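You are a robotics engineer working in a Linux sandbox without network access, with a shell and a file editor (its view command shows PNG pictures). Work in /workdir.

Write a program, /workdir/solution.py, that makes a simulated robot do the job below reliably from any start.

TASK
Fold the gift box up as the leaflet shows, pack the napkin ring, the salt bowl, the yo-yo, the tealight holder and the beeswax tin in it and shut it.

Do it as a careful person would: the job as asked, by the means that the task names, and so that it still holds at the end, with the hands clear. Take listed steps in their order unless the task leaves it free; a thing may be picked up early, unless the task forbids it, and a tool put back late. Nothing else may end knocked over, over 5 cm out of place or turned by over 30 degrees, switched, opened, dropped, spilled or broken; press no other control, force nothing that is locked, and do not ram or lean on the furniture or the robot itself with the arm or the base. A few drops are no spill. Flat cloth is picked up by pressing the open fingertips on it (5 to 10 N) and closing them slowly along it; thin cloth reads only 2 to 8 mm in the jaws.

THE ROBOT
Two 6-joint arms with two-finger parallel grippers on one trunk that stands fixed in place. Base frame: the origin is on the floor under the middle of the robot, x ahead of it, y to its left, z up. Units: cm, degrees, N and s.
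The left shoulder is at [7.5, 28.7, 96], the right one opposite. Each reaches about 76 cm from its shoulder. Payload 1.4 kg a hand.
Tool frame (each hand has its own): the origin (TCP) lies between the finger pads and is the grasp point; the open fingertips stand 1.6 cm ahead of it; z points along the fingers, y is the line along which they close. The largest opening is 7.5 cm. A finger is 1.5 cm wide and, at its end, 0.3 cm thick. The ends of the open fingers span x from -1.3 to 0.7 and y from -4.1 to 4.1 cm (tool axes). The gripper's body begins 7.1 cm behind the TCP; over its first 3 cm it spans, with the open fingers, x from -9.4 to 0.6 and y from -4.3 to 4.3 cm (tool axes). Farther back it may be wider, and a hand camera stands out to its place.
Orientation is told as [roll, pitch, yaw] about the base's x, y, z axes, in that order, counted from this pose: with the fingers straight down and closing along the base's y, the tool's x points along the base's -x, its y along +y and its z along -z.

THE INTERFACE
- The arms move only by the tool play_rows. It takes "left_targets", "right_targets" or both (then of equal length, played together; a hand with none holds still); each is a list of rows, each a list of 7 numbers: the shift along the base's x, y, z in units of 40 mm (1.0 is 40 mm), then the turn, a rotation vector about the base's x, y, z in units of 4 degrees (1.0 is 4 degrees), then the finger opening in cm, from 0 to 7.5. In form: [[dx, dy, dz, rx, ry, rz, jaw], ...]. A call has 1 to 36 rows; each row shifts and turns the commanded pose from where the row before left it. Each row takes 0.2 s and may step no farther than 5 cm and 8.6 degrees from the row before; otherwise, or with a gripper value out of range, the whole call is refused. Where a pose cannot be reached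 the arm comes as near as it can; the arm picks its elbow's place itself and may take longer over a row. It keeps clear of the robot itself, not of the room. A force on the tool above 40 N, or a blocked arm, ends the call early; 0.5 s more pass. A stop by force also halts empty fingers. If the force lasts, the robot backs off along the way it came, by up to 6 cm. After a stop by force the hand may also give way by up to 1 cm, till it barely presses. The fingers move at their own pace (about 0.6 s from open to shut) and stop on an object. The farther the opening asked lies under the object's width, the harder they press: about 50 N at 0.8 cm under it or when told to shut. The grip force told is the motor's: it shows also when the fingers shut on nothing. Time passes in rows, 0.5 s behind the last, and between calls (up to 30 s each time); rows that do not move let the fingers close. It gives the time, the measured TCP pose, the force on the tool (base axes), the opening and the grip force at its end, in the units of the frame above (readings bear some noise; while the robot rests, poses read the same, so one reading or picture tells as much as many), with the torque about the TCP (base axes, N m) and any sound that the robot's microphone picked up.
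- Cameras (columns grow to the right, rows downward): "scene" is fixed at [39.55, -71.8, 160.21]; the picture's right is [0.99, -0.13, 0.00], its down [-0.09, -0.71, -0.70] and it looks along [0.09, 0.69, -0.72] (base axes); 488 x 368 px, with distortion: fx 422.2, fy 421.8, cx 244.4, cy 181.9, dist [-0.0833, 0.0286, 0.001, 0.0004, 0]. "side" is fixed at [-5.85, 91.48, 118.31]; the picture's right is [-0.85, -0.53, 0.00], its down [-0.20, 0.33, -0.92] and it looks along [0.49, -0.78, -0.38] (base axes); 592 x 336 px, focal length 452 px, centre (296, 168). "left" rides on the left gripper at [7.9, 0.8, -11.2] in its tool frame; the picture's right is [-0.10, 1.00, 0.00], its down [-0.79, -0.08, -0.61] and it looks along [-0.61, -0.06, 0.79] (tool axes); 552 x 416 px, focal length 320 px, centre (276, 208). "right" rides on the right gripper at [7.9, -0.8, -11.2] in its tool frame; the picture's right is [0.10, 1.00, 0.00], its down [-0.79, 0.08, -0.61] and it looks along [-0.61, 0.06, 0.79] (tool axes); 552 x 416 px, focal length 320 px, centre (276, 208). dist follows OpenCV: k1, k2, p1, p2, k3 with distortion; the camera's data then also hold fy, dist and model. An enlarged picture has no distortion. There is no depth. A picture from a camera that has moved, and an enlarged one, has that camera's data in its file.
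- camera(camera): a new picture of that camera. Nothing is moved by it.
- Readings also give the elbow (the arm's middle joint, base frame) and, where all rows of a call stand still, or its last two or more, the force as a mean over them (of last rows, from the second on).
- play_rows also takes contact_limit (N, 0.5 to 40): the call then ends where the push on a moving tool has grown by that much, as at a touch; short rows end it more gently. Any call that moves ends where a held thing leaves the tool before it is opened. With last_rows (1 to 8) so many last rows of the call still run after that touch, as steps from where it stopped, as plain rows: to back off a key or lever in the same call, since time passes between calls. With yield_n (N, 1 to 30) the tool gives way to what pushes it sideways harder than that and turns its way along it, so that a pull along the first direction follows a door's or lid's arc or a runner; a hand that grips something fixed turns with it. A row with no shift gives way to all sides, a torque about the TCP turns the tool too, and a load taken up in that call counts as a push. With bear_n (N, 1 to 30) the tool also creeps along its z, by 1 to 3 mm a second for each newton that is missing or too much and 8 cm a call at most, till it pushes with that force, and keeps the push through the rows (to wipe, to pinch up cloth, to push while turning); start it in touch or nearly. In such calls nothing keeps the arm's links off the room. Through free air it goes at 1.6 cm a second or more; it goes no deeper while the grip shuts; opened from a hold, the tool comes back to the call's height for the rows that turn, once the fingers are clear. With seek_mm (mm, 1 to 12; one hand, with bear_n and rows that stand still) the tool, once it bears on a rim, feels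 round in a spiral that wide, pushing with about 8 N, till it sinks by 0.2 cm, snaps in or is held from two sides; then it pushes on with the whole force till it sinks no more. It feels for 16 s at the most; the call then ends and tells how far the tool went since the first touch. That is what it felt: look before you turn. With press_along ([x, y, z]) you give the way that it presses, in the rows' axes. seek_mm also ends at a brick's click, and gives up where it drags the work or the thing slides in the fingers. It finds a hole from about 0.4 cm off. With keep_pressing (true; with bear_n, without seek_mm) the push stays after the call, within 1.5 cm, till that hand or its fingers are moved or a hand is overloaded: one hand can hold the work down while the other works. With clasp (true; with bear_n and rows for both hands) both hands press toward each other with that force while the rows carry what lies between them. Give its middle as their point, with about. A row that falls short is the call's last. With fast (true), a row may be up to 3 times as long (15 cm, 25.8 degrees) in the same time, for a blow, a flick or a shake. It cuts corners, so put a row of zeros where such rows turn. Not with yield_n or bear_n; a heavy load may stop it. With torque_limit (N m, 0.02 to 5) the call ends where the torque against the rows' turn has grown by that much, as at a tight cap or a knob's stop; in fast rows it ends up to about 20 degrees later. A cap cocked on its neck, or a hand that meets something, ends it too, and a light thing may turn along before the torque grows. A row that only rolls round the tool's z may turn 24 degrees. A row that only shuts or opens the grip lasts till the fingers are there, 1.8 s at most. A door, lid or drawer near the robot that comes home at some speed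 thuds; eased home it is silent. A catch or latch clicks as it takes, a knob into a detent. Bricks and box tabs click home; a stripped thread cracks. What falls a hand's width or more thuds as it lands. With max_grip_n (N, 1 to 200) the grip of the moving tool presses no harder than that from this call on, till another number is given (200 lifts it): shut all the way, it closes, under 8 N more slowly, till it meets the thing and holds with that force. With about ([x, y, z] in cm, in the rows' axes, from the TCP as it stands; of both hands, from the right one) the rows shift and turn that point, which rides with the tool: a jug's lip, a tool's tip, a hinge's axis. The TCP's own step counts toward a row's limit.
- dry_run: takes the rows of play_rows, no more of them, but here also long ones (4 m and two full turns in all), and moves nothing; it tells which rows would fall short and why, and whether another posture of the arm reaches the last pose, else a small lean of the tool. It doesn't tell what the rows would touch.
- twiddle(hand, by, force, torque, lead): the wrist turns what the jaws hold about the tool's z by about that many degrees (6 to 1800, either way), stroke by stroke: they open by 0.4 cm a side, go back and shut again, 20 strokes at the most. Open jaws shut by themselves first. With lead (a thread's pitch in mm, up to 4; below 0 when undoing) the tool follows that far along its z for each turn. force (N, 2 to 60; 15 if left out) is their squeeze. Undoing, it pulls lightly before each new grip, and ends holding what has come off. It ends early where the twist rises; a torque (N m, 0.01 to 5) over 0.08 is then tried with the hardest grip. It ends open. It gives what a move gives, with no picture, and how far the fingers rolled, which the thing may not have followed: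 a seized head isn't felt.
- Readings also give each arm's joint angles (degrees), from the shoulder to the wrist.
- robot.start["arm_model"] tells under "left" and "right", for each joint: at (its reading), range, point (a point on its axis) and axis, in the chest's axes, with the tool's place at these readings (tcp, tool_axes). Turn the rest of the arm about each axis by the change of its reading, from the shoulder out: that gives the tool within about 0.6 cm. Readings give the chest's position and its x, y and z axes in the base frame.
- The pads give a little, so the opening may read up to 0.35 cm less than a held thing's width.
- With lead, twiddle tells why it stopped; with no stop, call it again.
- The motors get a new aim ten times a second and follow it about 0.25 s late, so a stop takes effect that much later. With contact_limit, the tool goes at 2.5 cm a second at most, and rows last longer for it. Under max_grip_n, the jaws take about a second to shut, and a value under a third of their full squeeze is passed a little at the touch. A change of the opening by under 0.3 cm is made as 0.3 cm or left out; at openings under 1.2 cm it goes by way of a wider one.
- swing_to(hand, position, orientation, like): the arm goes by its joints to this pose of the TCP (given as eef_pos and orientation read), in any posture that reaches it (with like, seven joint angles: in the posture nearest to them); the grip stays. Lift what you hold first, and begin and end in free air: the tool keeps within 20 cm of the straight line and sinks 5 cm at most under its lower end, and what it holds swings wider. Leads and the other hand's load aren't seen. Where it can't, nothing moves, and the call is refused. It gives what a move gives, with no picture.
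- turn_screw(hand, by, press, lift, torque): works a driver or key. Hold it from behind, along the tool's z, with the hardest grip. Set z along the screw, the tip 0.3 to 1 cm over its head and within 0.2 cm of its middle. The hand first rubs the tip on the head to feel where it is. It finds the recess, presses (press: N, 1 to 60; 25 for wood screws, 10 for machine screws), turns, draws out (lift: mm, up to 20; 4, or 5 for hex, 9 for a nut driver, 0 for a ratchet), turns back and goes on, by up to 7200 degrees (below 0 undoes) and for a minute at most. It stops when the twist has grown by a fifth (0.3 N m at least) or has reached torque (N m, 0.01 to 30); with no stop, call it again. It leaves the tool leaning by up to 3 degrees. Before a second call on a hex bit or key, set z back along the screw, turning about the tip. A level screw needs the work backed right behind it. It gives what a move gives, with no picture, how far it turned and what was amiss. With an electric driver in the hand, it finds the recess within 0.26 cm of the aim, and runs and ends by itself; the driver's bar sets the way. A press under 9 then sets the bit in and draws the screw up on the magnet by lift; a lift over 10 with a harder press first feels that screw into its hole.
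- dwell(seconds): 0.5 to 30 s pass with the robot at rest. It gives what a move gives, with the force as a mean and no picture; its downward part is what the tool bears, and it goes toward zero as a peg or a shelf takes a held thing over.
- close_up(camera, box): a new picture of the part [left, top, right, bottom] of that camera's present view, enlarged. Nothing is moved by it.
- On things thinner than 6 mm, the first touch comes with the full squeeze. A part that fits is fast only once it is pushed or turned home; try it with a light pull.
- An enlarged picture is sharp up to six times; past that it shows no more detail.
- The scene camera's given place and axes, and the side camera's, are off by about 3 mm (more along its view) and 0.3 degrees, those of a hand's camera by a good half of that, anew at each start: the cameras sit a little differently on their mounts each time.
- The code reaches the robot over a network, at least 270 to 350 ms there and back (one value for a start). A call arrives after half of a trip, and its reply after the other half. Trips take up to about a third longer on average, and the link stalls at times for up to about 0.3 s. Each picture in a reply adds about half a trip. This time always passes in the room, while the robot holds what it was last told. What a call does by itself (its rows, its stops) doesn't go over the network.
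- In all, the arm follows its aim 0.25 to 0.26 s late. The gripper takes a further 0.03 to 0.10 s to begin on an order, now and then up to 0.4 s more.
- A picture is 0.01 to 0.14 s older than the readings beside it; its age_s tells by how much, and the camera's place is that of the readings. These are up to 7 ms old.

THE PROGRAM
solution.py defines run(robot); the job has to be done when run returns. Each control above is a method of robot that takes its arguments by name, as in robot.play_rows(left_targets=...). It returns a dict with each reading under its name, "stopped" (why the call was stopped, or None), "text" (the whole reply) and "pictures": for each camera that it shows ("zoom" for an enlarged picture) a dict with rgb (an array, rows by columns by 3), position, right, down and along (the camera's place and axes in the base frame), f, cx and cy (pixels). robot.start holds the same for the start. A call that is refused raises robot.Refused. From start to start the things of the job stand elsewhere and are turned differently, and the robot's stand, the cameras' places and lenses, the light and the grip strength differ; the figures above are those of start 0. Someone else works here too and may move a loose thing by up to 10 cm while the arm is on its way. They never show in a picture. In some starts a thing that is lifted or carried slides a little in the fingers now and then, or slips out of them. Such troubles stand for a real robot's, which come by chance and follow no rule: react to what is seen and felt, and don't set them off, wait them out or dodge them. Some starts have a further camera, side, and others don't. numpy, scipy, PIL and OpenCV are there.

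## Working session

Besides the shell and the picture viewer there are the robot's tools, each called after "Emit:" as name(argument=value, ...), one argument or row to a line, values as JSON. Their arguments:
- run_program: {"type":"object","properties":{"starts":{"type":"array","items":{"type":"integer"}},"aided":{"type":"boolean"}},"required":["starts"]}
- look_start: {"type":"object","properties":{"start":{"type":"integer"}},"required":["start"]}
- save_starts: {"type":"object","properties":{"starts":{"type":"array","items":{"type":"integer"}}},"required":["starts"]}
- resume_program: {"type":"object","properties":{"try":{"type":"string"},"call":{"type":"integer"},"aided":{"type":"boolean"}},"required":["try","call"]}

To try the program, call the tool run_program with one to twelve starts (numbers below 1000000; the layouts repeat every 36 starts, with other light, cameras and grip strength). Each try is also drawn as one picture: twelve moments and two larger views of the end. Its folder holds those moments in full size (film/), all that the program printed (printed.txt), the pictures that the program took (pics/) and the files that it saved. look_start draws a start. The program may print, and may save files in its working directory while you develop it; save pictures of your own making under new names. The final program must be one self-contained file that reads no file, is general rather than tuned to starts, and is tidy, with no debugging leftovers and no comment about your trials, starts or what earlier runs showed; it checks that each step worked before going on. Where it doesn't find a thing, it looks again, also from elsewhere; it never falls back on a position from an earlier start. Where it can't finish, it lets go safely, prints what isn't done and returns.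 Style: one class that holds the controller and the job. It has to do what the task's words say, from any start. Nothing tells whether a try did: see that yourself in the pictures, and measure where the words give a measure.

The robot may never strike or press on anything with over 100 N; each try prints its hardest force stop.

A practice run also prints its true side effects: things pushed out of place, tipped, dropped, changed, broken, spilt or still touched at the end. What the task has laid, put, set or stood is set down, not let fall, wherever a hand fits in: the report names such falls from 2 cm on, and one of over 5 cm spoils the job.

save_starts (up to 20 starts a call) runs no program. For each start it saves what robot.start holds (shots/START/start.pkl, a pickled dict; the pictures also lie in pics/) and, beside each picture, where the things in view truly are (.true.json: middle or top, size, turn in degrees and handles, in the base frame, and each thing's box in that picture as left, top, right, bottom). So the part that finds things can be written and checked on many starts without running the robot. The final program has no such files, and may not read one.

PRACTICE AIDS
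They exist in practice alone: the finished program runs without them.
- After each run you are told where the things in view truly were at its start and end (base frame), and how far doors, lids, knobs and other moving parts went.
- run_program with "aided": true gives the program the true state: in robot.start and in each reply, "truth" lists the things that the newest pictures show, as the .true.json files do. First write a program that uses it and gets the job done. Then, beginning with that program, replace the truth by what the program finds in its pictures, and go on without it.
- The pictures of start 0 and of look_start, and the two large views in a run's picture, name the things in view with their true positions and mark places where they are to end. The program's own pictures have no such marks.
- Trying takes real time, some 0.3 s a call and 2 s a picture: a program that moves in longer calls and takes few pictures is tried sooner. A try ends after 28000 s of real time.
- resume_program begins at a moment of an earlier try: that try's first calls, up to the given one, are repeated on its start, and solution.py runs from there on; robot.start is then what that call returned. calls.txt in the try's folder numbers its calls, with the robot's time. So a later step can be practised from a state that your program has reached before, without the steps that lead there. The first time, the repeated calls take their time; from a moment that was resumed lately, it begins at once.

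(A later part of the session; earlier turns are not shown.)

```bash
cd /workdir; sed -n 352,373p src/1_geometry.py; sed -n 1,14p src/3_control.py; cat src/4_seeing.py
```

```text
# For each gift, in the order of packing: its width, the hull of what shows against the table, its
# looks and how much they vary. Looks are the logs of red over green, of green over blue and of
# green, all taken against the table's colour, and the area covered.
GIFTS = {
    'napkin ring': dict(width=4.5, hull=turned((2.1, 0), (2.3, 1.2), (2.1, 2.4)),
                        looks=(0.38, 0.35, -0.13, 23), vary=(0.09, 0.08, 0.2, 9)),
    'tealight holder': dict(width=5.4, square=True,
                            hull=np.array(list(itertools.product((-2.7, 2.7), (-2.7, 2.7), (0, 2.4)))),
                            looks=(0.04, 0.13, 0.55, 41), vary=(0.05, 0.1, 0.18, 6)),
    'salt bowl': dict(width=5.25, hull=turned((1.9, 0), (2.55, 1.2), (2.65, 2.3)),
                      looks=(0.2, 0.4, 0.1, 33), vary=(0.05, 0.08, 0.2, 6)),
    'yo-yo': dict(width=5.2, hull=turned((2.1, 0), (2.6, 0.4), (2.6, 2), (2.1, 2.4)),
                  looks=(0.65, 0.18, -0.08, 31), vary=(0.14, 0.08, 0.2, 7)),
    'beeswax tin': dict(width=5.0, hull=turned((2.45, 2)),
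                        looks=(0.03, 0.45, 0.7, 21), vary=(0.07, 0.33, 0.25, 5))}


def unlikeness(looks, name):
    """Under about 3 where a thing of these looks may be this gift."""
    return norm((looks - GIFTS[name]['looks']) / GIFTS[name]['vary'])

Key = dict


class GiftBoxJob:
    """The controller of both arms, and the job.

    A hand moves from key to key. A key may give, in self.frame: at or by (where the tip is to be),
    R (the tool's axes) and push (a force to bear with); also tip (x on the fingertip, and which
    finger: -1, 1, or 0 for midway), width (the opening) and squeeze (how far under it the jaws are
    sent); and its pace: speed (cm a row), turn (degrees a row) and rows (the least number).
    """

    def __init__(self, robot):
    # -------------------------------------------------------------------------------- seeing

    def own_fingers(self, view, hand, width):
        """The pixels of a hand's camera that its own gripper hides."""
        solids = [[(x, y, -7) for x in (1.2, -10) for y in (-6, 6)] + [(-10, y, -16) for y in (-6, 6)]]
        for g in (1, -1):
            solids.append([(x, g * (width / 2 + y), z)
                           for z, back, thick in ((1.6, -0.7, 0.3), (-3, -4.5, 1.9), (-7, -9.4, 2.6))
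                           for x in (0.6, back) for y in (0, thick)])
        return grown(draw(view, [apply(inv(MOUNT[hand]), solid) for solid in solids]), 11)

    def make_view(self, camera, picture):
        rgb, f = picture['rgb'], picture['f']
        centre = np.array((picture['cx'], picture['cy'])) - 0.5
        if 'dist' in picture:
            lens, plain = (np.array([(f, 0, centre[0]), (0, fy, centre[1]), (0, 0, 1)])
                           for fy in (picture.get('fy', f), f))
            rgb = cv2.undistort(rgb, lens, np.array(picture['dist'], float), None, plain)
        view = dict(camera=camera, rgb=cv2.GaussianBlur(rgb.astype(np.float32), (0, 0), 0.7), f=f,
                    centre=centre, pose=pose(axes(picture['along'], picture['down']), picture['position']))
        blocks = apply(inv(view['pose']), BASE_PLATE)
        hidden = draw(view, blocks[blocks[..., 2].min(1) > 1])
        if camera in HANDS:
            view['angles'] = self.angles(camera)
            view['pose'] = true_camera(camera, view['angles'], self.error[camera])
            hidden[self.own_fingers(view, camera, self.opening(camera))] = 1
        for hand in set(HANDS) - {camera}:
            ends = capsules(hand, joints(hand, self.place_of(hand))[0], self.opening(hand))
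            beads = apply(inv(view['pose']), np.linspace(*ends, 12)).reshape(-1, 3)
            for bead, radius in zip(beads, np.tile(RADIUS + 1.8, 12)):
                if bead[2] > 0.3 * norm(bead):
                    cv2.circle(hidden, pixels(view, bead).astype(int), int(f * radius / bead[2]), 1, -1)
        view['clear'] = (hidden == 0).astype(np.float32)
        colours = self.colours.get(camera) or table_and_card(view)
        if colours:
            view['table'], view['tan'] = colours
            warmth = np.array((1, 0, -view['table'][0] / view['table'][2]), np.float32)
            view['card'] = np.clip(2.5 * (view['rgb'] @ warmth) / (view['tan'] @ warmth) - 0.4, 0, 1)
        return view

    def shot(self, camera):
        """A new view, taken once the soft arms have stopped swaying."""
        self.wait(1.2)
        return self.make_view(camera, self.robot.camera(camera=camera)['pictures'][camera])

    def viewpoints(self, hand, points, toward, distance, scatter=0.25):
        """Free postures that show the points from about this way and distance, and their merits."""
        random = np.random.default_rng(1)
        count, middle = 5000, points.mean(0)
        way = unit(unit(toward) + random.normal(size=(count, 3)) * scatter)
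        away = distance * random.uniform(0.75, 1.3, (count, 1))
        cameras = pose(axes(way, random.normal(size=(count, 3))) @ rx(random.uniform(-22, -8, count))
                       @ ry(random.uniform(-15, 15, count)), middle - way * away)
        q, margin = joints(hand, cameras @ inv(MOUNT[hand]))
        kept = np.flatnonzero((margin > 9) & (abs(q[:, 4] - 90) < 60))[:250]
        if len(kept):
            gaps = self.clearance(hand, q[kept], self.aim[hand]['width'], self.obstacles())
            kept = kept[(gaps > (3, 7, 3, 4)).all(1)]
        if not len(kept):
            if scatter > 0.9:
                raise RuntimeError(f'the {hand} hand finds no place to look from')
            return self.viewpoints(hand, points, toward, distance * 1.15, scatter + 0.2)
        clear = (~self.own_fingers(HAND_LENS, hand, self.aim[hand]['width'])).astype(np.float32)
        clear[:12] = clear[:, :12] = clear[:, -12:] = 0
        shown = sample(clear, pixels(HAND_LENS, apply(inv(cameras[kept])[:, None], points))) > 0.9
        other = OTHER[hand]
        a, b = capsules(other, self.angles(other), self.opening(other))
        eyes = cameras[kept, None, None, :3, 3]
        shown &= (segment_gap(eyes, points[:, None], a, b) > RADIUS + 1.5).all(-1)
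        merit = shown.mean(1) - 0.6 * norm(way[kept] - unit(toward)) ** 2 - 0.2 * away[kept, 0] / distance
        return q[kept], merit

    def view_of(self, hand, points, toward=(0, 0, -1), distance=35):
        """Goes to a good place near by from which to see the points, and takes a picture."""
        q, merit = self.viewpoints(hand, points, toward, distance)
        self.take_posture(hand, q[np.argmax(merit - abs(q - self.angles(hand)).max(1) / 600)])
        return self.shot(hand)

    def find_blank(self):
        """Finds the flat blank, roughly, in the pictures of all cameras."""
        for attempt in range(2):
            views = [self.shot(camera) for camera in self.robot.start['pictures']]
            views = [view for view in views if 'card' in view]
            box = search_box(views, {}, range(-180, 180, 3)) if views else None
            for view in sorted(views, key=lambda view: view['camera'] in HANDS):
                slack = 3 if view['camera'] in HANDS else 0.1
                fit = fit_box([view], box, {}, (3, 3, slack, slack, slack, 6))
                if fit.share > 0.6:
                    self.box = on_table(*fit.box[:2, 3], yaw_of(fit.box))
                    return
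            for hand in HANDS:
                self.take_posture(hand, (15 + 15 * attempt, -5, 75, 78, 90, 0))
        raise RuntimeError("the box's blank is nowhere to be seen")

    def solve_errors(self, sightings, first):
        """Fits both arms' calibration and the blank's place to the sightings; gives the misfit."""
        def split(x):
            return dict(zip(HANDS, USUAL_ERROR + ERROR_SPREAD * x[3:].reshape(2, -1)))

        def blank(x):
            return first @ pose(rz(x[2]), (x[0], x[1], 0))

        def misfit(x):
            gaps = []
            for hand, error in split(x).items():
                if sightings[hand]:
                    q, seen, weight = map(np.array, zip(*sightings[hand]))
                    off = offset(inv(true_camera(hand, q, error) @ seen) @ blank(x))
                    gaps.append(4 * (weight @ off[..., None]).ravel())
            return np.r_[np.concatenate(gaps), x]

        result = least_squares(misfit, np.zeros(3 + 2 * len(USUAL_ERROR)), method='lm', ftol=1e-3)
        self.error, self.box = split(result.x), blank(result.x)
        for hand in HANDS:
            self.aim[hand]['pose'] = true_tool(hand, self.posture[hand], self.error[hand])
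        return norm(result.fun[:-len(result.x)].reshape(-1, 6)) / 4

    def calibrate(self):
        """Learns where the hands and the table's edge truly are, by looking at the blank from many postures."""
        self.find_blank()
        sightings, first, views = {hand: [] for hand in HANDS}, self.box, []
        for hand in HANDS:
            self.park(OTHER[hand])
            self.move(hand, Key(width=0, squeeze=0))
            outline = apply(self.box, CORNERS[(CORNERS[:, 1] < 20) & (CORNERS[:, 2] == 0)][::2])
            q, merit = self.viewpoints(hand, outline, (0, 0, -1), 36, 0.45)
            q = q[np.argsort(-merit)[:max(len(q) * 2 // 3, 12)]]
            chosen = [0]
            while len(chosen) < 11:
                chosen.append(np.argmax(norm((q[:, None] - q[chosen]) * (1, 1, 1, 1, 1, 0.6)).min(1)))
            here = q[0]
            while chosen:
                chosen.sort(key=lambda i: abs(q[i] - here).max())
                here = q[chosen.pop(0)]
                self.take_posture(hand, here)
                views.append(view := self.shot(hand))
                if 'card' not in view:
                    continue
                fit = fit_box([view], self.box, {}, (8, 8, 8, 15, 15, 15))
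                if fit.share > 0.6:
                    self.colours[hand] = view['table'], view['tan']
                    sightings[hand].append((view['angles'], inv(view['pose']) @ fit.box, fit.weight))
                    misfits = self.solve_errors(sightings, first)[-len(sightings[hand]):]
                    if misfits.max() > 2.5 and len(misfits) > 3:
                        del sightings[hand][np.argmax(misfits)]
                        self.solve_errors(sightings, first)
            if len(sightings[hand]) < 8:
                raise RuntimeError(f"the {hand} hand's pictures of the blank don't agree")
        for view in views:
            view['pose'] = true_camera(view['camera'], view['angles'], self.error[view['camera']])
        self.edge = near_edge(views, map(self.box_pixels, views))

    def box_pixels(self, view):
        return grown(draw_box(view, self.box @ panel_poses(self.folds)), 4)

    def scan(self, hand, xs, ys):
        """Views, one after the other, of what has not been seen yet of this part of the table."""
        unseen = np.array(list(itertools.product(range(*xs, 4), range(*ys, 4), [TABLE])))
        self.park(OTHER[hand])
        self.move(hand, Key(width=0, squeeze=0))
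        while len(unseen) > 2:
            patch = max(norm(unseen[:, None] - unseen) < 21, key=sum)
            view = self.view_of(hand, unseen[patch], ((unseen[patch, 0].mean() - 30) / 45, 0, -1), 42)
            yield view
            clear = cv2.erode(view['clear'], np.ones((51, 51)), borderValue=0)
            seen = sample(clear, pixels(view, apply(inv(view['pose']), unseen[None])))[0] > 0.5
            unseen = unseen[~seen if seen.any() else ~patch]

    def identify(self, views):
        """Picks the gifts that are not packed yet out of the views; tells whether all are there."""
        names, groups = [name for name in GIFTS if name not in self.packed], []
        for view in views:
            for xy, looks in spot_things(view, self.box_pixels(view)):
                group = next((g for g in groups if norm(g[0][0] - xy) < 3), None)
                if group is None:
                    groups.append(group := [])
                group.append((xy, looks, view))
        misfit = np.array([[np.percentile([unlikeness(g[1], name) for g in group], 30)
                            for group in groups] for name in names])
        self.gifts = {name: place for name, place in self.gifts.items() if name in self.packed}
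        for i, j in zip(*linear_sum_assignment(misfit + [1 / len(group) for group in groups])):
            if misfit[i, j] < 3:
                xy, _, view = min(groups[j], key=lambda g: norm(g[2]['pose'][:2, 3] - g[0]))
                self.gifts[names[i]] = fit_gift(view, self.box_pixels(view), names[i], xy)
        return len(self.gifts) == len(GIFTS)

    def find_gifts(self):
        """Looks the table over, and then the box's floor, until all the gifts are found."""
        views = []
        for part in (('right', (20, 73), (-42, 15)), ('left', (18, 75), (-2, 50)),
                     ('right', (18, 71), (-52, 5))):
            for view in self.scan(*part):
                views.append(view)
                if self.identify(views):
                    return
        self.find_inside([name for name in GIFTS if name not in self.gifts])
        if len(self.gifts) < len(GIFTS):
            raise RuntimeError('not found: ' + ', '.join(set(GIFTS) - set(self.gifts)))

    def find_inside(self, names):
        """Looks for these gifts on the box's floor, and forgets those that aren't there."""
        self.park('left')
        self.move('right', Key(width=0, squeeze=0))
        view = self.view_of('right', apply(self.box, turned((4, 0), (9, 0), (13, WALL))))
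        was = self.box
        self.believe(self.measure(view, was, {}), 0.8)
        self.gifts.update({name: self.box @ inv(was) @ self.gifts[name] for name in self.packed})
        for name in names:
            self.gifts[name] = fit_rim(view, self.box, name, self.gifts)
            if self.gifts[name] is None:
                del self.gifts[name]

    def in_box(self, name):
        """A gift's place in the box's frame."""
        return (inv(self.box) @ self.gifts[name])[:2, 3]

    def survey(self):
        """Finds the gifts, the bare table, and the leaflet and the wall behind the work."""
        views = [*self.scan('right', (20, 73), (-42, 15)), *self.scan('left', (46, 75), (14, 59))]
        if not self.identify(views):
            self.find_gifts()
        plans = [from_above(view, not_table(view) * ~self.box_pixels(view)) for view in views]
        seen = sum(shown for _, shown in plans)
        taken = sum(things * shown for things, shown in plans) > 0.6 * seen
        for place in self.gifts.values():
            taken[norm(GRID - place[:2, 3]) < 5.5] = False
        self.bare = (seen > 0) & ~taken & (GRID[..., 0] > self.edge)
        behind = ndimage.binary_opening(ndimage.binary_closing(taken, iterations=2), iterations=3)
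        behind = behind & (GRID[..., 0] > 42) | (GRID[..., 0] > 90)
        foot = [GRID[np.argmax(behind[:, j]), j] for j in range(0, GRID.shape[1], 4)]
        self.backdrop = np.array([(x + 0.3 * up, y, TABLE + up)
                                  for x, y in foot if -30 < y < 64 for up in range(0, 31, 3)])

    def look(self, hand, free=(), of=('floor', 'left side', 'right side', 'front', 'back'),
             toward=(0, 0, -1), distance=36):
        """Measures the box's place, and the free folds within their ranges, with one hand's camera."""
        shown = np.isin(CORNER_PANEL, [INDEX[name] for name in (*of, *free)])
        points = apply(self.box @ panel_poses(self.folds)[CORNER_PANEL], CORNERS)[shown][::2]
        fits = []
        for attempt, enough in enumerate((0.8, 0.7, 0.6)):
            view = self.view_of(hand, points, self.box[:3, :3] @ toward, distance + 7 * attempt)
            fits.append(self.measure(view, self.box, free))
            if fits[-1].share < 0.8 and self.level():
                elsewhere = search_box([view], self.folds, yaw_of(self.box) + np.arange(-39, 40, 3))
                fits.append(self.measure(view, elsewhere, free))
            if self.believe(max(fits, key=lambda fit: fit.share), enough):
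                return
        raise RuntimeError("the box doesn't look as it should")

    def look_among(self, hand, shapes, toward=(0, 0.1, -1)):
        """Finds out which of these sets of folds the box has, and measures its place."""
        view = self.view_of(hand, apply(self.box, turned((15, 0), (10, 8))), self.box[:3, :3] @ toward, 38)
        self.folds.update(max(shapes, key=lambda s: fit_box([view], self.box, {**self.folds, **s}, ON_TABLE).cover))
        if not self.believe(self.measure(view, self.box, {}), 0.8):
            self.look(hand)

    def level(self):
        return self.box[2, 2] > cos(3)

    def measure(self, view, box, free):
        """Fits the box to a view, leaving out the gifts, and freeing the folds that seem amiss."""
        gifts = [apply(inv(view['pose']) @ place, turned((3.6, 0), (3.6, 2.4))) for place in self.gifts.values()]
        view = {**view, 'clear': view['clear'] * (draw(view, gifts) == 0)}
        spread = ON_TABLE if self.level() else (2, 2, 1.5, 5, 5, 6)
        fit = fit_box([view], box, self.folds, spread, free)
        doubted = {name: (0, 100) for name in fit.amiss if name in self.folds and 'ear' not in name}
        if doubted:
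            other = fit_box([view], fit.box, self.folds, spread, {**dict(free), **doubted})
            fit = other if other.share > fit.share + 0.05 else fit
        return fit

    def believe(self, fit, enough):
        """Takes a fit over if enough of its outline matches; tells whether it does."""
        if fit.share > enough:
            self.frame = self.box = on_table(*fit.box[:2, 3], yaw_of(fit.box)) if self.level() else fit.box
            self.folds.update(fit.folds)
        return fit.share > enough
```

```bash
cd /workdir; cat src/6_tray.py
```

```text
    # --------------------------------------------------------------------------- folding the tray

    def depth(self):
        """How far from the robot the table is free."""
        return self.backdrop[abs(self.backdrop[:, 1] - 17) < 28, 0].min()

    def bench(self, g):
        """Where both hands can work on a side: before the leaflet, with that side on the table."""
        x = max(np.clip(self.depth() - 21, 35, 39), self.edge + (10.7 if g < 0 else 5.5))
        return on_table(x, np.interp(x, (39, 43), (7.5, 1)) if g > 0 else np.interp(x, (42, 48), (7.5, -1)))

    def last_station(self):
        """Where the box is packed and shut."""
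        return max(43, self.edge + 11.5), -9, 15

    def bench_for_strokes(self, g):
        x, yaw = (min(self.bench(g)[0, 3], 38), 0) if g > 0 else (37.5, 8)
        return on_table(max(x, self.edge + 8 - 2 * g), 14, yaw)

    def drawn_nearer(self):
        return self.box @ pose(p=(min(max(40, self.edge + 8.5) - self.box[0, 3], 0) / self.box[0, 0], 0, 0))

    def workspace(self):
        """Points on all of the table that the box, and the hand before its front wall, will pass over."""
        stops = [self.box, self.drawn_nearer(), self.bench_for_strokes(1), self.bench(1), self.bench(-1)]
        points = [box_points(a @ nudge(t * offset(inv(a) @ b)), {})
                  for a, b in zip(stops, stops[1:]) for t in np.linspace(0, 1, 5)]
        points += [box_points(station(*place), TRAY) for place in ((43, -9, 36), self.last_station())]
        points.append(apply(self.bench(-1), list(itertools.product(range(-9, 2), range(-32, -19), [0]))))
        return np.vstack(points)

    def draw_nearer(self):
        """Pulls the flat blank toward the robot with two fingertips behind its far edge."""
        goal = self.drawn_nearer()
        shift = (inv(self.box) @ goal)[:3, 3]

        def keys(dip, along):
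            return [Key(R=pointing(0, dip, 180), at=(15.8, along, 5), tip=(0.6, 0), width=7.5, squeeze=0),
                    Key(by=(0, 0, -3.8)), Key(by=(0, 0, -1.4), speed=0.3), Key(push=(0, 0, -2)),
                    Key(by=shift - (1.8, 0, 0), speed=0.6)]

        self.frame = self.box
        hand, *way = max(itertools.product(HANDS, range(45, 81, 5), (6, 4, 8)),
                         key=lambda w: min(self.ease(w[0], keys(*w[1:])), 3) + w[1] / 50 - abs(w[2] - 6) / 4)
        self.park(OTHER[hand])
        self.travel(hand, keys(*way)[0])
        self.move(hand, *keys(*way), Key(by=(0.5, 0, 2), push=(0, 0, 0)), Key(by=(0, 0, 4)))
        self.box = goal

    def side_hinge(self, g):
        """The frame on a side's crease, with x toward the box's middle."""
        return self.box @ pose(rz(90 + 90 * g), (9.15 * g, 0, 0))

    def stroke_keys(self, g, flip, along, roll):
        """The keys above a side's crease, on the floor beside it, and rolled over."""
        angle = self.folds[f'{FLANK[g]} side']
        inside = min(2.6, 7.1 - WALL * cos(angle))
        return [Key(R=upright(flip, -3), at=(inside, along, 3.5 + WALL * sin(angle)), tip=(0, flip),
                    width=7.5, squeeze=0),
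                Key(R=upright(flip, -4), at=(inside, along, THICKNESS), push=(0, 0, -18)),
                Key(R=upright(flip, roll), by=(-1, 0, 0), width=5), Key(by=(0, 0, 6), width=7.5, push=(0, 0, 0))]

    def plan_stroke(self, g):
        """The best way to lift a side by its edge: hand, flip, place along the crease and roll; or None."""
        self.frame = self.side_hinge(g)
        rolls = (30, 38, 46) if self.folds[f'{FLANK[g]} side'] > 6 else (30,)
        ways = []
        for hand, flip, along, roll in itertools.product(HANDS, (1, -1), (0, -3, 3, -6, 6), rolls):
            ease = self.ease(hand, self.stroke_keys(g, flip, along, roll))
            if ease > 0.3 and apply(self.frame, (2.3, along, 0))[0] > self.edge + 1.5:
                ways.append((min(ease, 3) - abs(along) / 10 + roll / 10, hand, flip, along, roll))
        return max(ways)[1:] if ways else None

    def stroke(self, g, hand, flip, along, roll, grip):
        """Holds the floor down with one finger and lifts the side's edge with the other one's pad."""
        above, beside, _, away = self.stroke_keys(g, flip, along, roll)
        span = beside['at'][0] + WALL * cos(self.folds[f'{FLANK[g]} side'])
        self.park(OTHER[hand])
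        self.frame = self.side_hinge(g)
        self.travel(hand, above)
        self.touch_down(hand, beside['at'], 12 + grip / 2)
        self.move(hand, Key(R=beside['R']), Key(width=span - 0.3, squeeze=6, rows=2), hold=2, max_grip_n=grip)
        width = self.opening(hand)
        self.move(hand, Key(R=upright(flip), width=width),
                  Key(R=upright(flip, roll), by=(-1, 0, 0), width=width - 1.6, push=(0, 0, -grip - 2), turn=5), hold=20)
        self.move(hand, Key(tip=(0, 0), width=7.5, squeeze=0, push=(0, 0, 0)), away)
        self.look_at_side(hand, g)

    def look_at_side(self, hand, g):
        self.move(hand, Key(width=0, squeeze=0, tip=(0, 0)))
        ears = [f'{FLANK[g]} {end} ear' for end in END.values()]
        self.look(hand, {f'{FLANK[g]} side': (0, 95)}, ('floor', 'front', *ears), (-0.2 * g, -0.3, -1))

    def slide_box(self, goal):
        """Takes the box by a standing side and slides it to the goal."""
        shift = goal @ inv(self.box)

        def merit(g, hand, flip, along, roll, pitch):
            keys = [Key(R=M[:3, :3] @ upright(flip, roll, pitch), at=apply(M, (-1, along, z)), tip=(0, 0), width=7)
                    for M in (self.side_hinge(g), shift @ self.side_hinge(g)) for z in (1.5, 7.5)]
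            ease = self.ease(hand, keys)
            return min(ease, 4, 5 * ease) - abs(pitch) / 50 - abs(along + 4 * g) / 20 - abs(roll + 8) / 9

        self.frame = np.eye(4)
        angles = {g: self.folds[f'{flank} side'] for g, flank in FLANK.items()}
        standing = [g for g in angles if angles[g] >= min(max(angles.values()), STANDING)]
        places = (0, 3, -3) if any(name.endswith('ear') for name in self.folds) else (0, 4, -4, 7, -7)
        g, hand, flip, along, roll, pitch = max(
            itertools.product(standing, HANDS, (1, -1), places, (-8, 0), (0, -20, 20)), key=lambda way: merit(*way))
        R, at = upright(flip, roll, pitch), ry(roll) @ (0, along, 1.5)
        self.park(OTHER[hand])
        self.frame = self.side_hinge(g)
        self.travel(hand, Key(R=R, at=at + (-1, 0, 6), tip=(0, 0), width=7, squeeze=0))
        self.move(hand, Key(by=(0, 0, -6)), Key(at=at, width=0, rows=5), hold=6, max_grip_n=30)
        self.box, self.frame = goal, shift @ self.frame
        self.move(hand, Key(R=R, at=at + (0, 0, 0.1), speed=1, turn=2.5), Key(at=at, rows=2),
                  Key(by=(-1, 0, 0), width=7, rows=8), Key(by=(0, 0, 6.5)))
        self.look_at_side(hand, g)

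    def raise_sides(self):
        """Lifts both sides stroke by stroke, bringing the blank to where the arm can do it."""
        sides = {g: f'{flank} side' for g, flank in FLANK.items()}
        grips = itertools.cycle((14, 18, 11))
        for g, side in sides.items():
            if side in self.folds:
                self.look_at_side('left', g)
            self.folds.setdefault(side, 0)
        for _ in range(30):
            angles = {g: self.folds[side] for g, side in sides.items()}
            low = sorted((g for g in sides if angles[g] < STANDING), key=lambda g: -g - angles[g])
            if not low:
                return
            g, way = next(((g, way) for g in low if (way := self.plan_stroke(g))), (low[0], None))
            cramped = cKDTree(self.backdrop).query(box_points(self.box, self.folds))[0].min() < 3.5
            if way and not (cramped and len(low) == 1):
                self.stroke(g, *way, next(grips) if angles[g] < 12 else 11)
            elif max(angles.values()) > 38:
                self.slide_box(self.bench_for_strokes(g))
            else:
                self.draw_nearer()
                self.look('left')
        raise RuntimeError("the sides don't stay up")

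    def to_bench(self, g):
        for _ in range(2):
            if norm(offset(inv(self.bench(g)) @ self.box) / (1.5, 3, 1, 1, 1, 6)) > 1:
                self.slide_box(self.bench(g))

    def crease_side(self, g):
        """Holds the floor down and bends a side far over, so that it springs back to upright."""
        side = f'{FLANK[g]} side'

        def key(angle):
            x, _, z = ry(angle) @ (-WALL, 0, 0) + ry(max(angle, 90)) @ (1.6, 0, -0.2)
            return Key(at=(g * (9.15 - x), -3.5, z + THICKNESS / 2),
                       push=np.clip((angle - 55) / 9, 0, 8) * np.array((-g * sin(angle), 0, cos(angle))))

        if self.folds[side] < STANDING:
            self.raise_sides()
        self.to_bench(g)
        start = key(self.folds[side])['at']
        self.park('left')
        self.travel('right', Key(R=facing('right', -5 * (g > 0)), at=np.add(start, (1.2 * g, 0, 4)), tip=(0.6, -g),
                                 width=4, squeeze=0))
        self.travel('left', Key(R=facing('left'), at=(0, 9, 8), tip=(0.6, 0), width=7, squeeze=0))
        self.touch_down('left', (0, 9, THICKNESS), 16)
        self.move('right', Key(by=(0, 0, -4)), *map(key, np.linspace(self.folds[side], 160, 24)), hold=28)
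        self.move('right', *[Key(key(angle), push=(0, 0, 0)) for angle in range(140, 70, -10)], Key(by=(0, 0, 5)))
        self.let_go('left')
        self.folds[side] = 88
        self.park('right')
        self.look('left', {side: (0, 105)}, toward=(0.4 * g, 0, -1))
        if self.folds[side] < 80:
            raise RuntimeError(f'the {side} sinks back')

    def check_grip(self, hand, name):
        if not 0.05 < self.opening(hand) < 0.7:
            raise RuntimeError(f'the {name} is not in the jaws')

    def hold_side(self, hand, g, along):
        """Grips a side, leaning it out a little, and holds the box down by it."""
        self.travel(hand, Key(R=facing(hand, 6 * g), at=(9.6 * g, along, 7.5), tip=(0.6, 0), width=4, squeeze=0))
        self.move(hand, Key(at=(9.25 * g, along, 1)), Key(width=0, rows=3), hold=4, max_grip_n=40)
        self.check_grip(hand, f'{FLANK[g]} side')
        self.move(hand, Key(push=(0, 0, -14)))

    def fold_ear(self, g, e):
        """Swings an ear in and well past the square, while the other hand holds its side."""
        hand = 'left' if e > 0 else 'right'
        ear = f'{FLANK[g]} {END[e]} ear'

        def key(angle, z=2.5):
            return Key(at=(g * (9.15 - 3.6 * sin(angle)), e * (9.33 + 3.6 * cos(angle)), z))

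        first = self.folds.get(ear, 0) - 50
        self.to_bench(g)
        self.park(OTHER[hand])
        self.travel(hand, Key(key(first, 7.5), R=facing(hand), tip=(-0.6, 0), width=0, squeeze=0))
        self.hold_side(OTHER[hand], g, -6.5 * e)
        self.move(hand, *map(key, np.linspace(first, 150, 20)), hold=25)
        self.move(hand, *map(key, (125, 100, 80, 60, 45)), key(45, 7.5))
        self.let_go(OTHER[hand])
        self.folds[ear] = 90
        self.park(OTHER[hand])
        self.look(hand)

    @staticmethod
    def front_key(y, z, roll, width, push=(0, 0, 0), **more):
        """The jaws astride the front wall; y and z place the inner finger, from the wall's foot."""
        return Key(R=rz(90) @ upright(1, roll), at=(0, y - 9.65, z), tip=(0, 1), width=width, push=push,
                   speed=0.8, **more)

    def raise_front(self):
        """Tips the box to get the fingers under the front wall, and stands that wall up.

        The inner finger leads its far end. A wall that is curled already is caught by the outer one.
        """
        key = self.front_key
        self.to_bench(-1)
        self.park('left')
        self.travel('right', key(-13, 7, -45, 0, squeeze=0))
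        self.hold_side('left', -1, 3)
        self.move('right', key(-12.5, 2, -55, 0), key(-12, 1.2, -55, 0))
        self.move('left', Key(push=(0, 0, -1)), Key(R=rx(-14) @ facing('left'), at=(-9.15, 3.4, 2.8), speed=0.3))
        self.move('right', key(-6.8, 1.2, -55, 0), key(-6.3, 3.3, -55, 0))
        self.move('left', Key(R=facing('left', 1), at=(-9.15, 3, 1), speed=0.3), Key(push=(0, 0, -18)))
        if self.folds['top'] < 25:
            self.move('right', key(-6.2, 6.1, -52, 0), key(-4.4, 7.6, -46, 0), key(-1.9, 8.5, -38, 2),
                      key(1.2, 8.6, -28, 5, (0, 3, 0)), key(2.6, 7.2, -20, 6, (0, 3, -3)))
        else:
            self.move('right', key(-6.2, 6.1, -52, 0), key(-1.9, 8.6, -54, 7.2), key(1.4, 8.6, -54, 7.2, (0, 2, 0)),
                      key(2.6, 7.9, -50, 5.8, (0, 3, 0)), key(3.3, 7, -43, 4.7, (0, 4, -1)),
                      key(3.7, 5.4, -24, 4.2, (0, 3, -5)))

    def roll_front(self):
        """Rolls the wall's inner half down over the ears and squeezes the two halves together.

        The jaws close on a rising slant, because the tabs ride up on the floor on their way.
        """
        key = self.front_key
        self.move('right', key(3.7, 5.4, -24, 4.2, (0, 3, -5)), Key(rows=8), key(3.7, 3.4, -5, 4.1, (0, 3, -5)),
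                  key(3.2, 2, 3, 3.7, (0, 1, -5)), key(2.9, 1.1, 7, 3.6, (0, 0, -4)))
        for grip, y, z, roll, width in ((15, 2.3, 1, 6, 2.9), (30, 1.4, 1, 4, 1.8), (50, 1.1, 1.1, 1, 1.3), (50, 1, 1.2, -4, 1.2)):
            if self.opening('right') > 1.15:
                self.move('right', key(y, z, roll, width, (0, 0, -2), squeeze=4, rows=5), hold=10, max_grip_n=grip)
        if not 0.6 < self.opening('right') < 1.6:
            raise RuntimeError("the front wall doesn't roll over")
        self.move('right', Key(tip=(0, 0), push=(0, 0, 0), width=1.5, squeeze=0, rows=4),
                  Key(R=astride(), at=(0, -9.3, 2.9), push=(0, 0, 2), rows=6))

    def sink_tabs(self):
        """Presses the gripped wall's tabs into their slots, while the left hand holds the box down.

        The inner finger keeps the wall's foot over the slots, and the outer one swings up onto its top.
        """
        self.travel('left', Key(R=facing('left'), at=(0, 13, 8), tip=(0.6, 0), width=7, squeeze=0))
        self.touch_down('left', (0, 13, THICKNESS), 20)
        self.move_both({'left': [Key(push=(0, 5, -20))], 'right': [Key(push=(0, -11, 0))]}, hold=2)
        self.move('right', Key(R=astride(0, 5, -5), tip=(0.6, 1), width=1.3, squeeze=0, rows=4), Key(width=7.5, rows=20),
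                  *[Key(R=astride(yaw, lean, -5)) for yaw, lean in ((25, 18), (50, 32), (70, 39), (83, 38))],
                  Key(R=astride(83, 20, -5), turn=1.5))
        for _ in range(3):
            self.move('right', Key(R=astride(84, 20, -5), tip=(0, -1), push=(2, -9, -6), rows=4),
                      Key(R=astride(87, 20, -5), push=(8.5, -8, -26), rows=16), hold=15)
            self.move('right', Key(R=astride(83, 22, -5), push=(0, -11, 0)), hold=3)
            if self.heard.count('click') >= 2:
                break
        self.move_both({'left': [Key(push=(0, 0, -10))], 'right': [Key(push=(0, 0, 0)), Key(by=(0, 0.5, 7))]})
        self.let_go('left')

    def grip_front(self, z):
        self.move('right', Key(R=astride(), at=(0, -9.3, z), push=(0, 0, 0)),
                  Key(width=0.9, squeeze=0.9, rows=3), hold=4, max_grip_n=50)
        if not 0.6 < self.opening('right') < 1.3:
            raise RuntimeError('the front wall is not in the jaws')

    def above_front(self):
        self.travel('right', Key(self.front_key(0.35, 8, 0, 4, squeeze=0), tip=(0, 0)))

    def fold_front(self):
        """Rolls the front wall over the ears and presses it down until its tabs click into the floor."""
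        self.look_at_front()
        if self.folds['front'] < 75:
            self.heard.clear()
            self.raise_front()
            self.folds.update(front=52, top=52, inner=60)
            self.roll_front()
            self.grip_front(2.7)
            self.let_go('left')
        else:
            self.above_front()
            self.grip_front(2.7)
        self.folds.update(TRAY)
        self.sink_tabs()
        self.look_at_front()
        if self.heard.count('click') < 2 or self.folds['front'] < 75:
            raise RuntimeError("the front wall's tabs have not clicked home")

    def look_at_front(self):
        """Tells whether the front wall lies flat, has sprung back part of the way, or stands."""
        self.park('left')
        shapes = (0, 0, 0), (25, 0, 0), (52, 10, 10), (52, 52, 20), (52, 52, 60), (90, 90, 90)
        self.look_among('right', [dict(zip(('front', 'top', 'inner'), shape)) for shape in shapes])

    def fold_back(self):
        """Stands the tray on its back wall for a while, which bends that wall up."""
        hinge = np.array((0, 9.65, THICKNESS / 2))
        way = [Key(R=upright(1, 0, 20 - tilt), at=hinge + rx(-tilt) @ ((-9.15, 1, 2) - hinge), tip=(0, 0),
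                   push=np.array((0, 0.2, -1)) * np.interp(tilt, (0, 60, 90), (0, 2, 12)), turn=3)
               for tilt in np.linspace(0, 93, 17)]
        above = Key(way[0], at=(-9.15, 1, 8), width=4, squeeze=0)
        self.park('left')
        self.bring_tray(*self.best_station([above, *way], min(self.bench(-1)[0, 3], 44) + np.array((1, 3)),
                                           (-3, -4.5, -1.5, -6), (5, 8, 11), [0]))
        self.let_go('right')
        self.park('right')
        self.look('left')
        self.travel('left', above)
        self.move('left', Key(way[0], speed=1), Key(width=0, rows=3), hold=4, max_grip_n=50)
        self.check_grip('left', 'left side')
        self.move('left', *way)
        self.wait(8)
        self.move('left', *way[::-1])
        self.let_go('left')
        self.folds['back'] = 33
        self.look('left', {'back': (0, 60)}, of=('floor', 'lid'), toward=(0.3, 0, -1))
        if self.folds['back'] < 18:
            raise RuntimeError('the back wall sinks back')
```

```bash
cd /workdir; cat src/7_lid.py src/8_job.py src/9_run.py
```

```text
    # ---------------------------------------------------------------------------- folding the lid

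    def panel(self, name, **folds):
        return panel_poses({**self.folds, **folds})[INDEX[name]]

    def bring_tray(self, *goal):
        """Takes the tray by its front wall to a station, and keeps hold of it."""
        self.park('left')
        if not self.tray_held:
            self.box = on_table(*self.box[:2, 3], yaw_of(self.box))
            self.look('right')
            if self.ease('right', [self.front_key(0.35, 8, 0, 0)]) < -0.5:
                self.slide_box(self.bench(-1))
                self.park('left')
            self.above_front()
            self.grip_front(0.8)
            self.tray_held = True
        now = (*apply(self.box, (0, -9.8, 0))[:2], yaw_of(self.box), atan2(*self.box[2, 1:3]))
        self.frame = np.eye(4)
        self.move('right', Key(push=(0, 0, -1)), *[self.tray_key(station(*at)) for at in np.linspace(now, goal, 9)[1:]],
                  Key(push=(0, 0, -6)))
        self.frame = self.box = station(*goal)

    @staticmethod
    def tray_key(box):
        return Key(R=box[:3, :3] @ astride(), at=apply(box, (0, -9.3, 0.8)), speed=1, turn=3)

    def best_station(self, keys, *ranges):
        """The station, out of these ranges, at which the left arm has most room for the keys."""
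        def merit(place):
            self.frame = self.box = station(*place)
            return min(self.ease('left', keys), self.ease('right', [self.tray_key(np.eye(4))]), 3) - place[3] / 60

        box = self.box
        best = max(itertools.product(*ranges), key=merit)
        self.frame = self.box = box
        return best

    def look_at_lid(self, name, toward):
        self.move('left', Key(width=5, squeeze=0, tip=(0, 0)))
        self.look('left', {'back': (15, 50), name: (0, 110)}, ('lid', 'left wing', 'right wing', 'flap'), toward, 30)
        return self.folds[name]

    def bend_keys(self, name, R, at, out, top):
        """Keys that lead the jaws onto a panel's faces, round its crease, and back and off."""
        def key(angle, shift=0, **more):
            M = self.panel(name, **{name: angle})
            return Key(R=M[:3, :3] @ R, at=apply(M, np.add(at, shift)), **more)

        now = self.folds.get(name, 0)
        return ([key(now, out, width=5, squeeze=0, tip=(0, 0)), key(now), Key(width=0, rows=4)],
                [*map(key, np.linspace(now, top, 28))],
                [*map(key, np.linspace(top, 0.6 * top, 11)), Key(width=2.5, rows=2), key(0.6 * top, out)])

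    def bend(self, name, onto, around, off):
        self.travel('left', onto[0])
        self.move('left', *onto[1:], hold=3, max_grip_n=40)
        self.check_grip('left', name)
        self.move('left', *around, hold=28)
        self.move('left', *off)

    def pinch_keys(self, g, gap):
        """Keys that lead the jaws round the lid's edge and a standing wing, shut them, and lead them off."""
        lid = self.panel('lid')
        R = axes((-g * sin(14 - 6 * g), -cos(14 - 6 * g), 0), (0, 0, -g))

        def key(inward, y, z, roll, width, squeeze=0, **pace):
            return Key(R=lid[:3, :3] @ ry(g * roll) @ R, at=apply(lid, (g * (8.7 - inward), y, z)),
                       tip=(0.6, g), width=width, squeeze=squeeze, **pace)

        return ([key(2.5, 38.5, -1.5, 10, 7.5), key(2.5, 29, -1.3, 10, 7.5), key(4.7, 29, -0.1, 45, 7.5)],
                [key(4.8, 29, 0, roll, width, width - gap, turn=3)
                 for roll, width in ((45, 6.6), (32, 5.1), (20, 3.6), (8, 2.2), (-3, gap + 0.1))],
                [key(4.6, 29, 0, 5, 3.5), key(4, 29, -1, 15, 7.5), key(3, 29, -1, 15, 7.5), key(3, 39, -1, 15, 7.5)])

    def pinch_wing(self, g, gap):
        """Pinches a standing wing nearly flat onto the lid; tells whether the jaws got that far."""
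        onto, shut, off = self.pinch_keys(g, gap)
        self.travel('left', onto[0])
        self.move('left', *onto[1:], shut[0], Key(rows=4), *shut[1:3], max_grip_n=14)
        self.move('left', *shut[3:], hold=30, max_grip_n=28 if self.opening('left') < 4.6 else 14)
        flat = self.opening('left') < 2.1
        self.move('left', *off)
        return flat

    def fold_wing(self, g):
        """Bends a wing up, then pinches it until it stays past the square."""
        wing, pinches = f'{FLANK[g]} wing', 0

        def bending():
            return self.bend_keys(wing, axes((0, -1, 0), (0, 0, -g)), (11.1 * g, 29.3, 0.15), (0, 5.5, 0), 143)

        keys = sum(bending(), [])[::3] + sum(self.pinch_keys(g, 1.6), [])
        self.bring_tray(*self.best_station(keys, (43, 41), (-9, -6), (36, 28, 20), range(8, 39, 6)))
        for _ in range(6):
            angle = self.look_at_lid(wing, (0, -0.8, -1))
            if angle > 91.5 - pinches or pinches > 2:
                return
            if angle < 72:
                self.bend(wing, *bending())
            else:
                pinches += self.pinch_wing(g, 1.5 - 0.25 * pinches)
            self.folds[wing] = 84
        raise RuntimeError(f'the {wing} springs back')

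    def fold_flap(self):
        """Bends the flap well past the square."""
        def bending():
            return self.bend_keys('flap', axes((sin(40), -cos(40), 0), (0, 0, -1)), (3, 34.5, 0.15), (-2, 4.5, 0), 120)

        self.bring_tray(*self.best_station(sum(bending(), [])[::3], (41, 43), (-6, -9), (0, 6), (0, 6, 12)))
        for _ in range(3):
            if self.look_at_lid('flap', (0.6, 0, -1)) > 60:
                return
            self.bend('flap', *bending())
            self.folds['flap'] = 70
        raise RuntimeError('the flap springs back')

    def lid_key(self, back, lid, dip, gap=0.1, tilt=0, **more):
        """The shut fingers on the lid's outside."""
        M = inv(station(0, 0, 0)) @ station(0, 0, 0, tilt) @ self.panel('lid', back=back, lid=lid)
        return Key(R=pointing(-90, dip, 80), at=apply(M, (0, 27, -gap)), tip=(0, 0), width=0, squeeze=0, **more)

    def crease_lid(self):
        """Pushes the lid up and over for a while, so that it stays high enough to get behind it."""
        tilt = max(55 - self.folds['back'], 12)
        self.bring_tray(*self.last_station(), tilt)
        self.frame = station(*self.last_station())
        self.move('left', Key(width=0, squeeze=0))
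        self.travel('left', self.lid_key(self.folds['back'] - 1, 0, 25, 2.5, tilt))
        way = ((55 - tilt, 0, 25, tilt), (44, 2, 25, 11), (54, 8, 30, 0), (63, 16, 40, 0), (72, 28, 45, 0), (80, 38, 45, 0))
        self.move_both({'left': [self.lid_key(*at, tilt=tilt) for *at, tilt in way],
                        'right': [self.tray_key(inv(self.frame) @ station(*self.last_station(), at[3])) for at in way]})
        self.box = self.frame
        self.wait(10)
        self.move('left', self.lid_key(72, 28, 45), self.lid_key(58, 22, 40), self.lid_key(40, 15, 25), Key(by=(0, 3, -1)))
        self.folds.update(back=40, lid=9)
        self.let_go('right')
        self.park('left')

    # ------------------------------------------------------------------------ packing and shutting

    def pack(self):
        """Sets the gifts on the tray's floor: the ring in the middle and the others round it."""
        self.park('left')
        self.look('right')
        for _ in range(14):
            if len(self.gifts) < len(GIFTS):
                self.find_gifts()
            hand, name, choice = next(self.ways_to_pack(), (None,) * 3)
            if hand:
                if self.transfer(hand, name, *choice):
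                    self.packed.add(name)
            elif any(abs(self.in_box(name)).max() > 8 for name in GIFTS):
                raise RuntimeError('a gift is out of reach')
            elif self.check_packing():
                return
        raise RuntimeError('the gifts keep slipping')

    def check_packing(self):
        """Tells whether the gifts lie where they were set down; those that don't are to be packed anew."""
        meant = {name: self.in_box(name) for name in GIFTS if name in self.packed}
        self.find_inside(meant)
        self.packed = {name for name, xy in meant.items()
                       if name in self.gifts and abs(self.in_box(name) - xy).max() < 1.4}
        return len(self.packed) == len(meant)

    def ways_to_pack(self):
        taken = [self.in_box(name) for name in self.packed]
        for hand, name in itertools.product(HANDS[::-1], GIFTS):
            if name not in self.packed:
                places = [(0, 0.25)] if name == 'napkin ring' else itertools.product((-4.6, 4.6), (4.6, -4.1))
                for x, y in places:
                    if all(norm(other - (x, y)) > 4 for other in taken):
                        turns = np.arange(0, 360, 90 if 'square' in GIFTS[name] else 15)
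                        choice = self.plan_grasp(hand, name, self.box @ pose(rz(turns), (x, y, THICKNESS)))
                        if choice:
                            yield hand, name, choice

    @staticmethod
    def tuck_key(y, z, inward=0, upward=0):
        return Key(R=pointing(85, 55, 270), at=(0, y, z), push=(0, inward, upward), tip=(0, 0), width=0,
                   squeeze=0, speed=0.5)

    def swing_lid(self):
        """Pushes the lid over until its wings have entered the tray, which the right hand backs."""
        back, lid = self.folds['back'], self.folds['lid']
        way = [(45, 12, 25), (58, 18, 35), (72, 22, 45), (85, 28, 45), (90, 40, 45), (90, 50, 45), (90, 60, 45)]
        way = [(max(b, back), max(l, lid), dip if lid < 25 else 45) for b, l, dip in way] + [(90, 70, 45)]
        self.travel('right', self.tuck_key(-15, 5))
        self.move('right', self.tuck_key(-13, 2.5), self.tuck_key(-10.3, 2.5))
        self.move('left', Key(width=0, squeeze=0))
        self.travel('left', self.lid_key(back, lid, way[0][2], 2.5))
        self.move('left', *[self.lid_key(*at, speed=1) for at in way], hold=15)
        self.move('right', self.tuck_key(-13, 2.5), self.tuck_key(-15, 5))
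        self.folds.update(back=90, lid=68)

    def leave_lid(self):
        """Takes the left hand back along the lid's arc, so that a lid that isn't home can follow it."""
        self.move('left', Key(push=(0, 0, 0)),
                  *[self.lid_key(90, lid, 45, 2) for lid in np.arange(min(self.folds['lid'], 85), 14, -10)])
        self.park('left')
        self.look_among('right', [dict(back=88, lid=92, flap=88), dict(back=88, lid=75, flap=70),
                                  *[dict(back=45, lid=lid, flap=62) for lid in (20, 38, 56)]], (0.5, 0.2, -1))

    def tuck_flap(self):
        """Presses the flap in behind the front wall with one hand while the other brings the lid down."""
        _, y, z = apply(self.panel('flap'), (0, 36.97, 0))
        self.travel('right', self.tuck_key(y - 2.5, z - 0.8))
        way = ((70, 0, y, z - 0.9), (70, 0, -9.3, z - 1.2, 2), (70, 0, -7.6, 7, 4, 1), (74, 2, -7.5, 6, 4, 2),
               (77, 5, -7.6, 5.6, 4, 4), (80, 8, -8, 6, 3, 5), (82, 8, -8.7, 6.3, 3, 5))
        self.move_both({'left': [self.lid_key(90, at[0], 45, push=(0, 0, -at[1]), rows=4) for at in way],
                        'right': [self.tuck_key(*at[2:]) for at in way]}, hold=2)
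        self.move('right', Key(push=(0, 0, 0), by=(0, -1, 0.5), rows=4), Key(by=(0, -6, 2)))
        self.move('left', self.lid_key(90, 89, 45, speed=0.3, push=(0, 0, -5)), hold=20)
        self.folds.update(back=88, lid=92, flap=88)

    def shut(self):
        """Swings the lid over, tucks the flap in and presses the lid home."""
        self.park('left')
        self.move('right', Key(width=0, squeeze=0))
        self.look('right', {'back': (25, 90), 'lid': (0, 70)}, toward=(0.5, 0, -1))
        astray = norm(offset(inv(station(*self.last_station())) @ self.box) / (3, 3, 1, 1, 1, 8)) > 1
        if astray and self.folds['back'] + self.folds['lid'] < 115:
            self.bring_tray(*self.last_station(), 0)
            self.let_go('right')
            self.look('right')
        self.swing_lid()
        self.look('right', {'lid': (20, 80)}, toward=(0.3, 0.5, -1))
        if self.folds['lid'] > 58:
            self.tuck_flap()
        self.leave_lid()
        if self.folds['lid'] < 85:
            raise RuntimeError('the lid springs open')

    # ----------------------------------------------------------------------------------- the job

    def steps(self):
        """The steps in the leaflet's order: what is done, how often it may be tried, and the call."""
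        yield 'finding the blank', 2, self.calibrate
        yield 'finding the gifts', 2, self.survey
        yield 'making room', 4, self.make_room
        yield 'raising the sides', 10, self.raise_sides
        for g, flank in FLANK.items():
            yield f'creasing the {flank} side', 3, self.crease_side, g
        for (g, flank), (e, end) in itertools.product(reversed(FLANK.items()), END.items()):
            yield f'folding the {flank} {end} ear', 3, self.fold_ear, g, e
        yield 'folding the front wall', 4, self.fold_front
        yield 'folding the back wall', 3, self.fold_back
        for g, flank in FLANK.items():
            yield f'folding the {flank} wing', 3, self.fold_wing, g
        yield 'folding the flap', 3, self.fold_flap
        yield 'creasing the lid', 3, self.crease_lid
        yield 'packing the gifts', 4, self.pack
        yield 'shutting the lid', 4, self.shut

    def attempt(self, title, tries, step, *arguments):
        """Carries a step out; where it fails, frees the hands and begins again. Tells whether it worked."""
        for _ in range(tries):
            try:
                step(*arguments)
                return True
            except (RuntimeError, self.robot.Refused) as trouble:
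                print(f'Trouble in {title}: {trouble}')
                self.free_hands()
                if self.folds and not self.tray_held:
                    with contextlib.suppress(RuntimeError, self.robot.Refused):
                        self.park('right')
                        self.look('left')
        return False

    def work(self):
        undone = list(itertools.dropwhile(lambda step: self.attempt(*step), self.steps()))
        if undone:
            print('Not done: ' + ', '.join(step[0] for step in undone))
        else:
            print('The box is folded, packed and shut.')


def run(robot):
    GiftBoxJob(robot).work()
```

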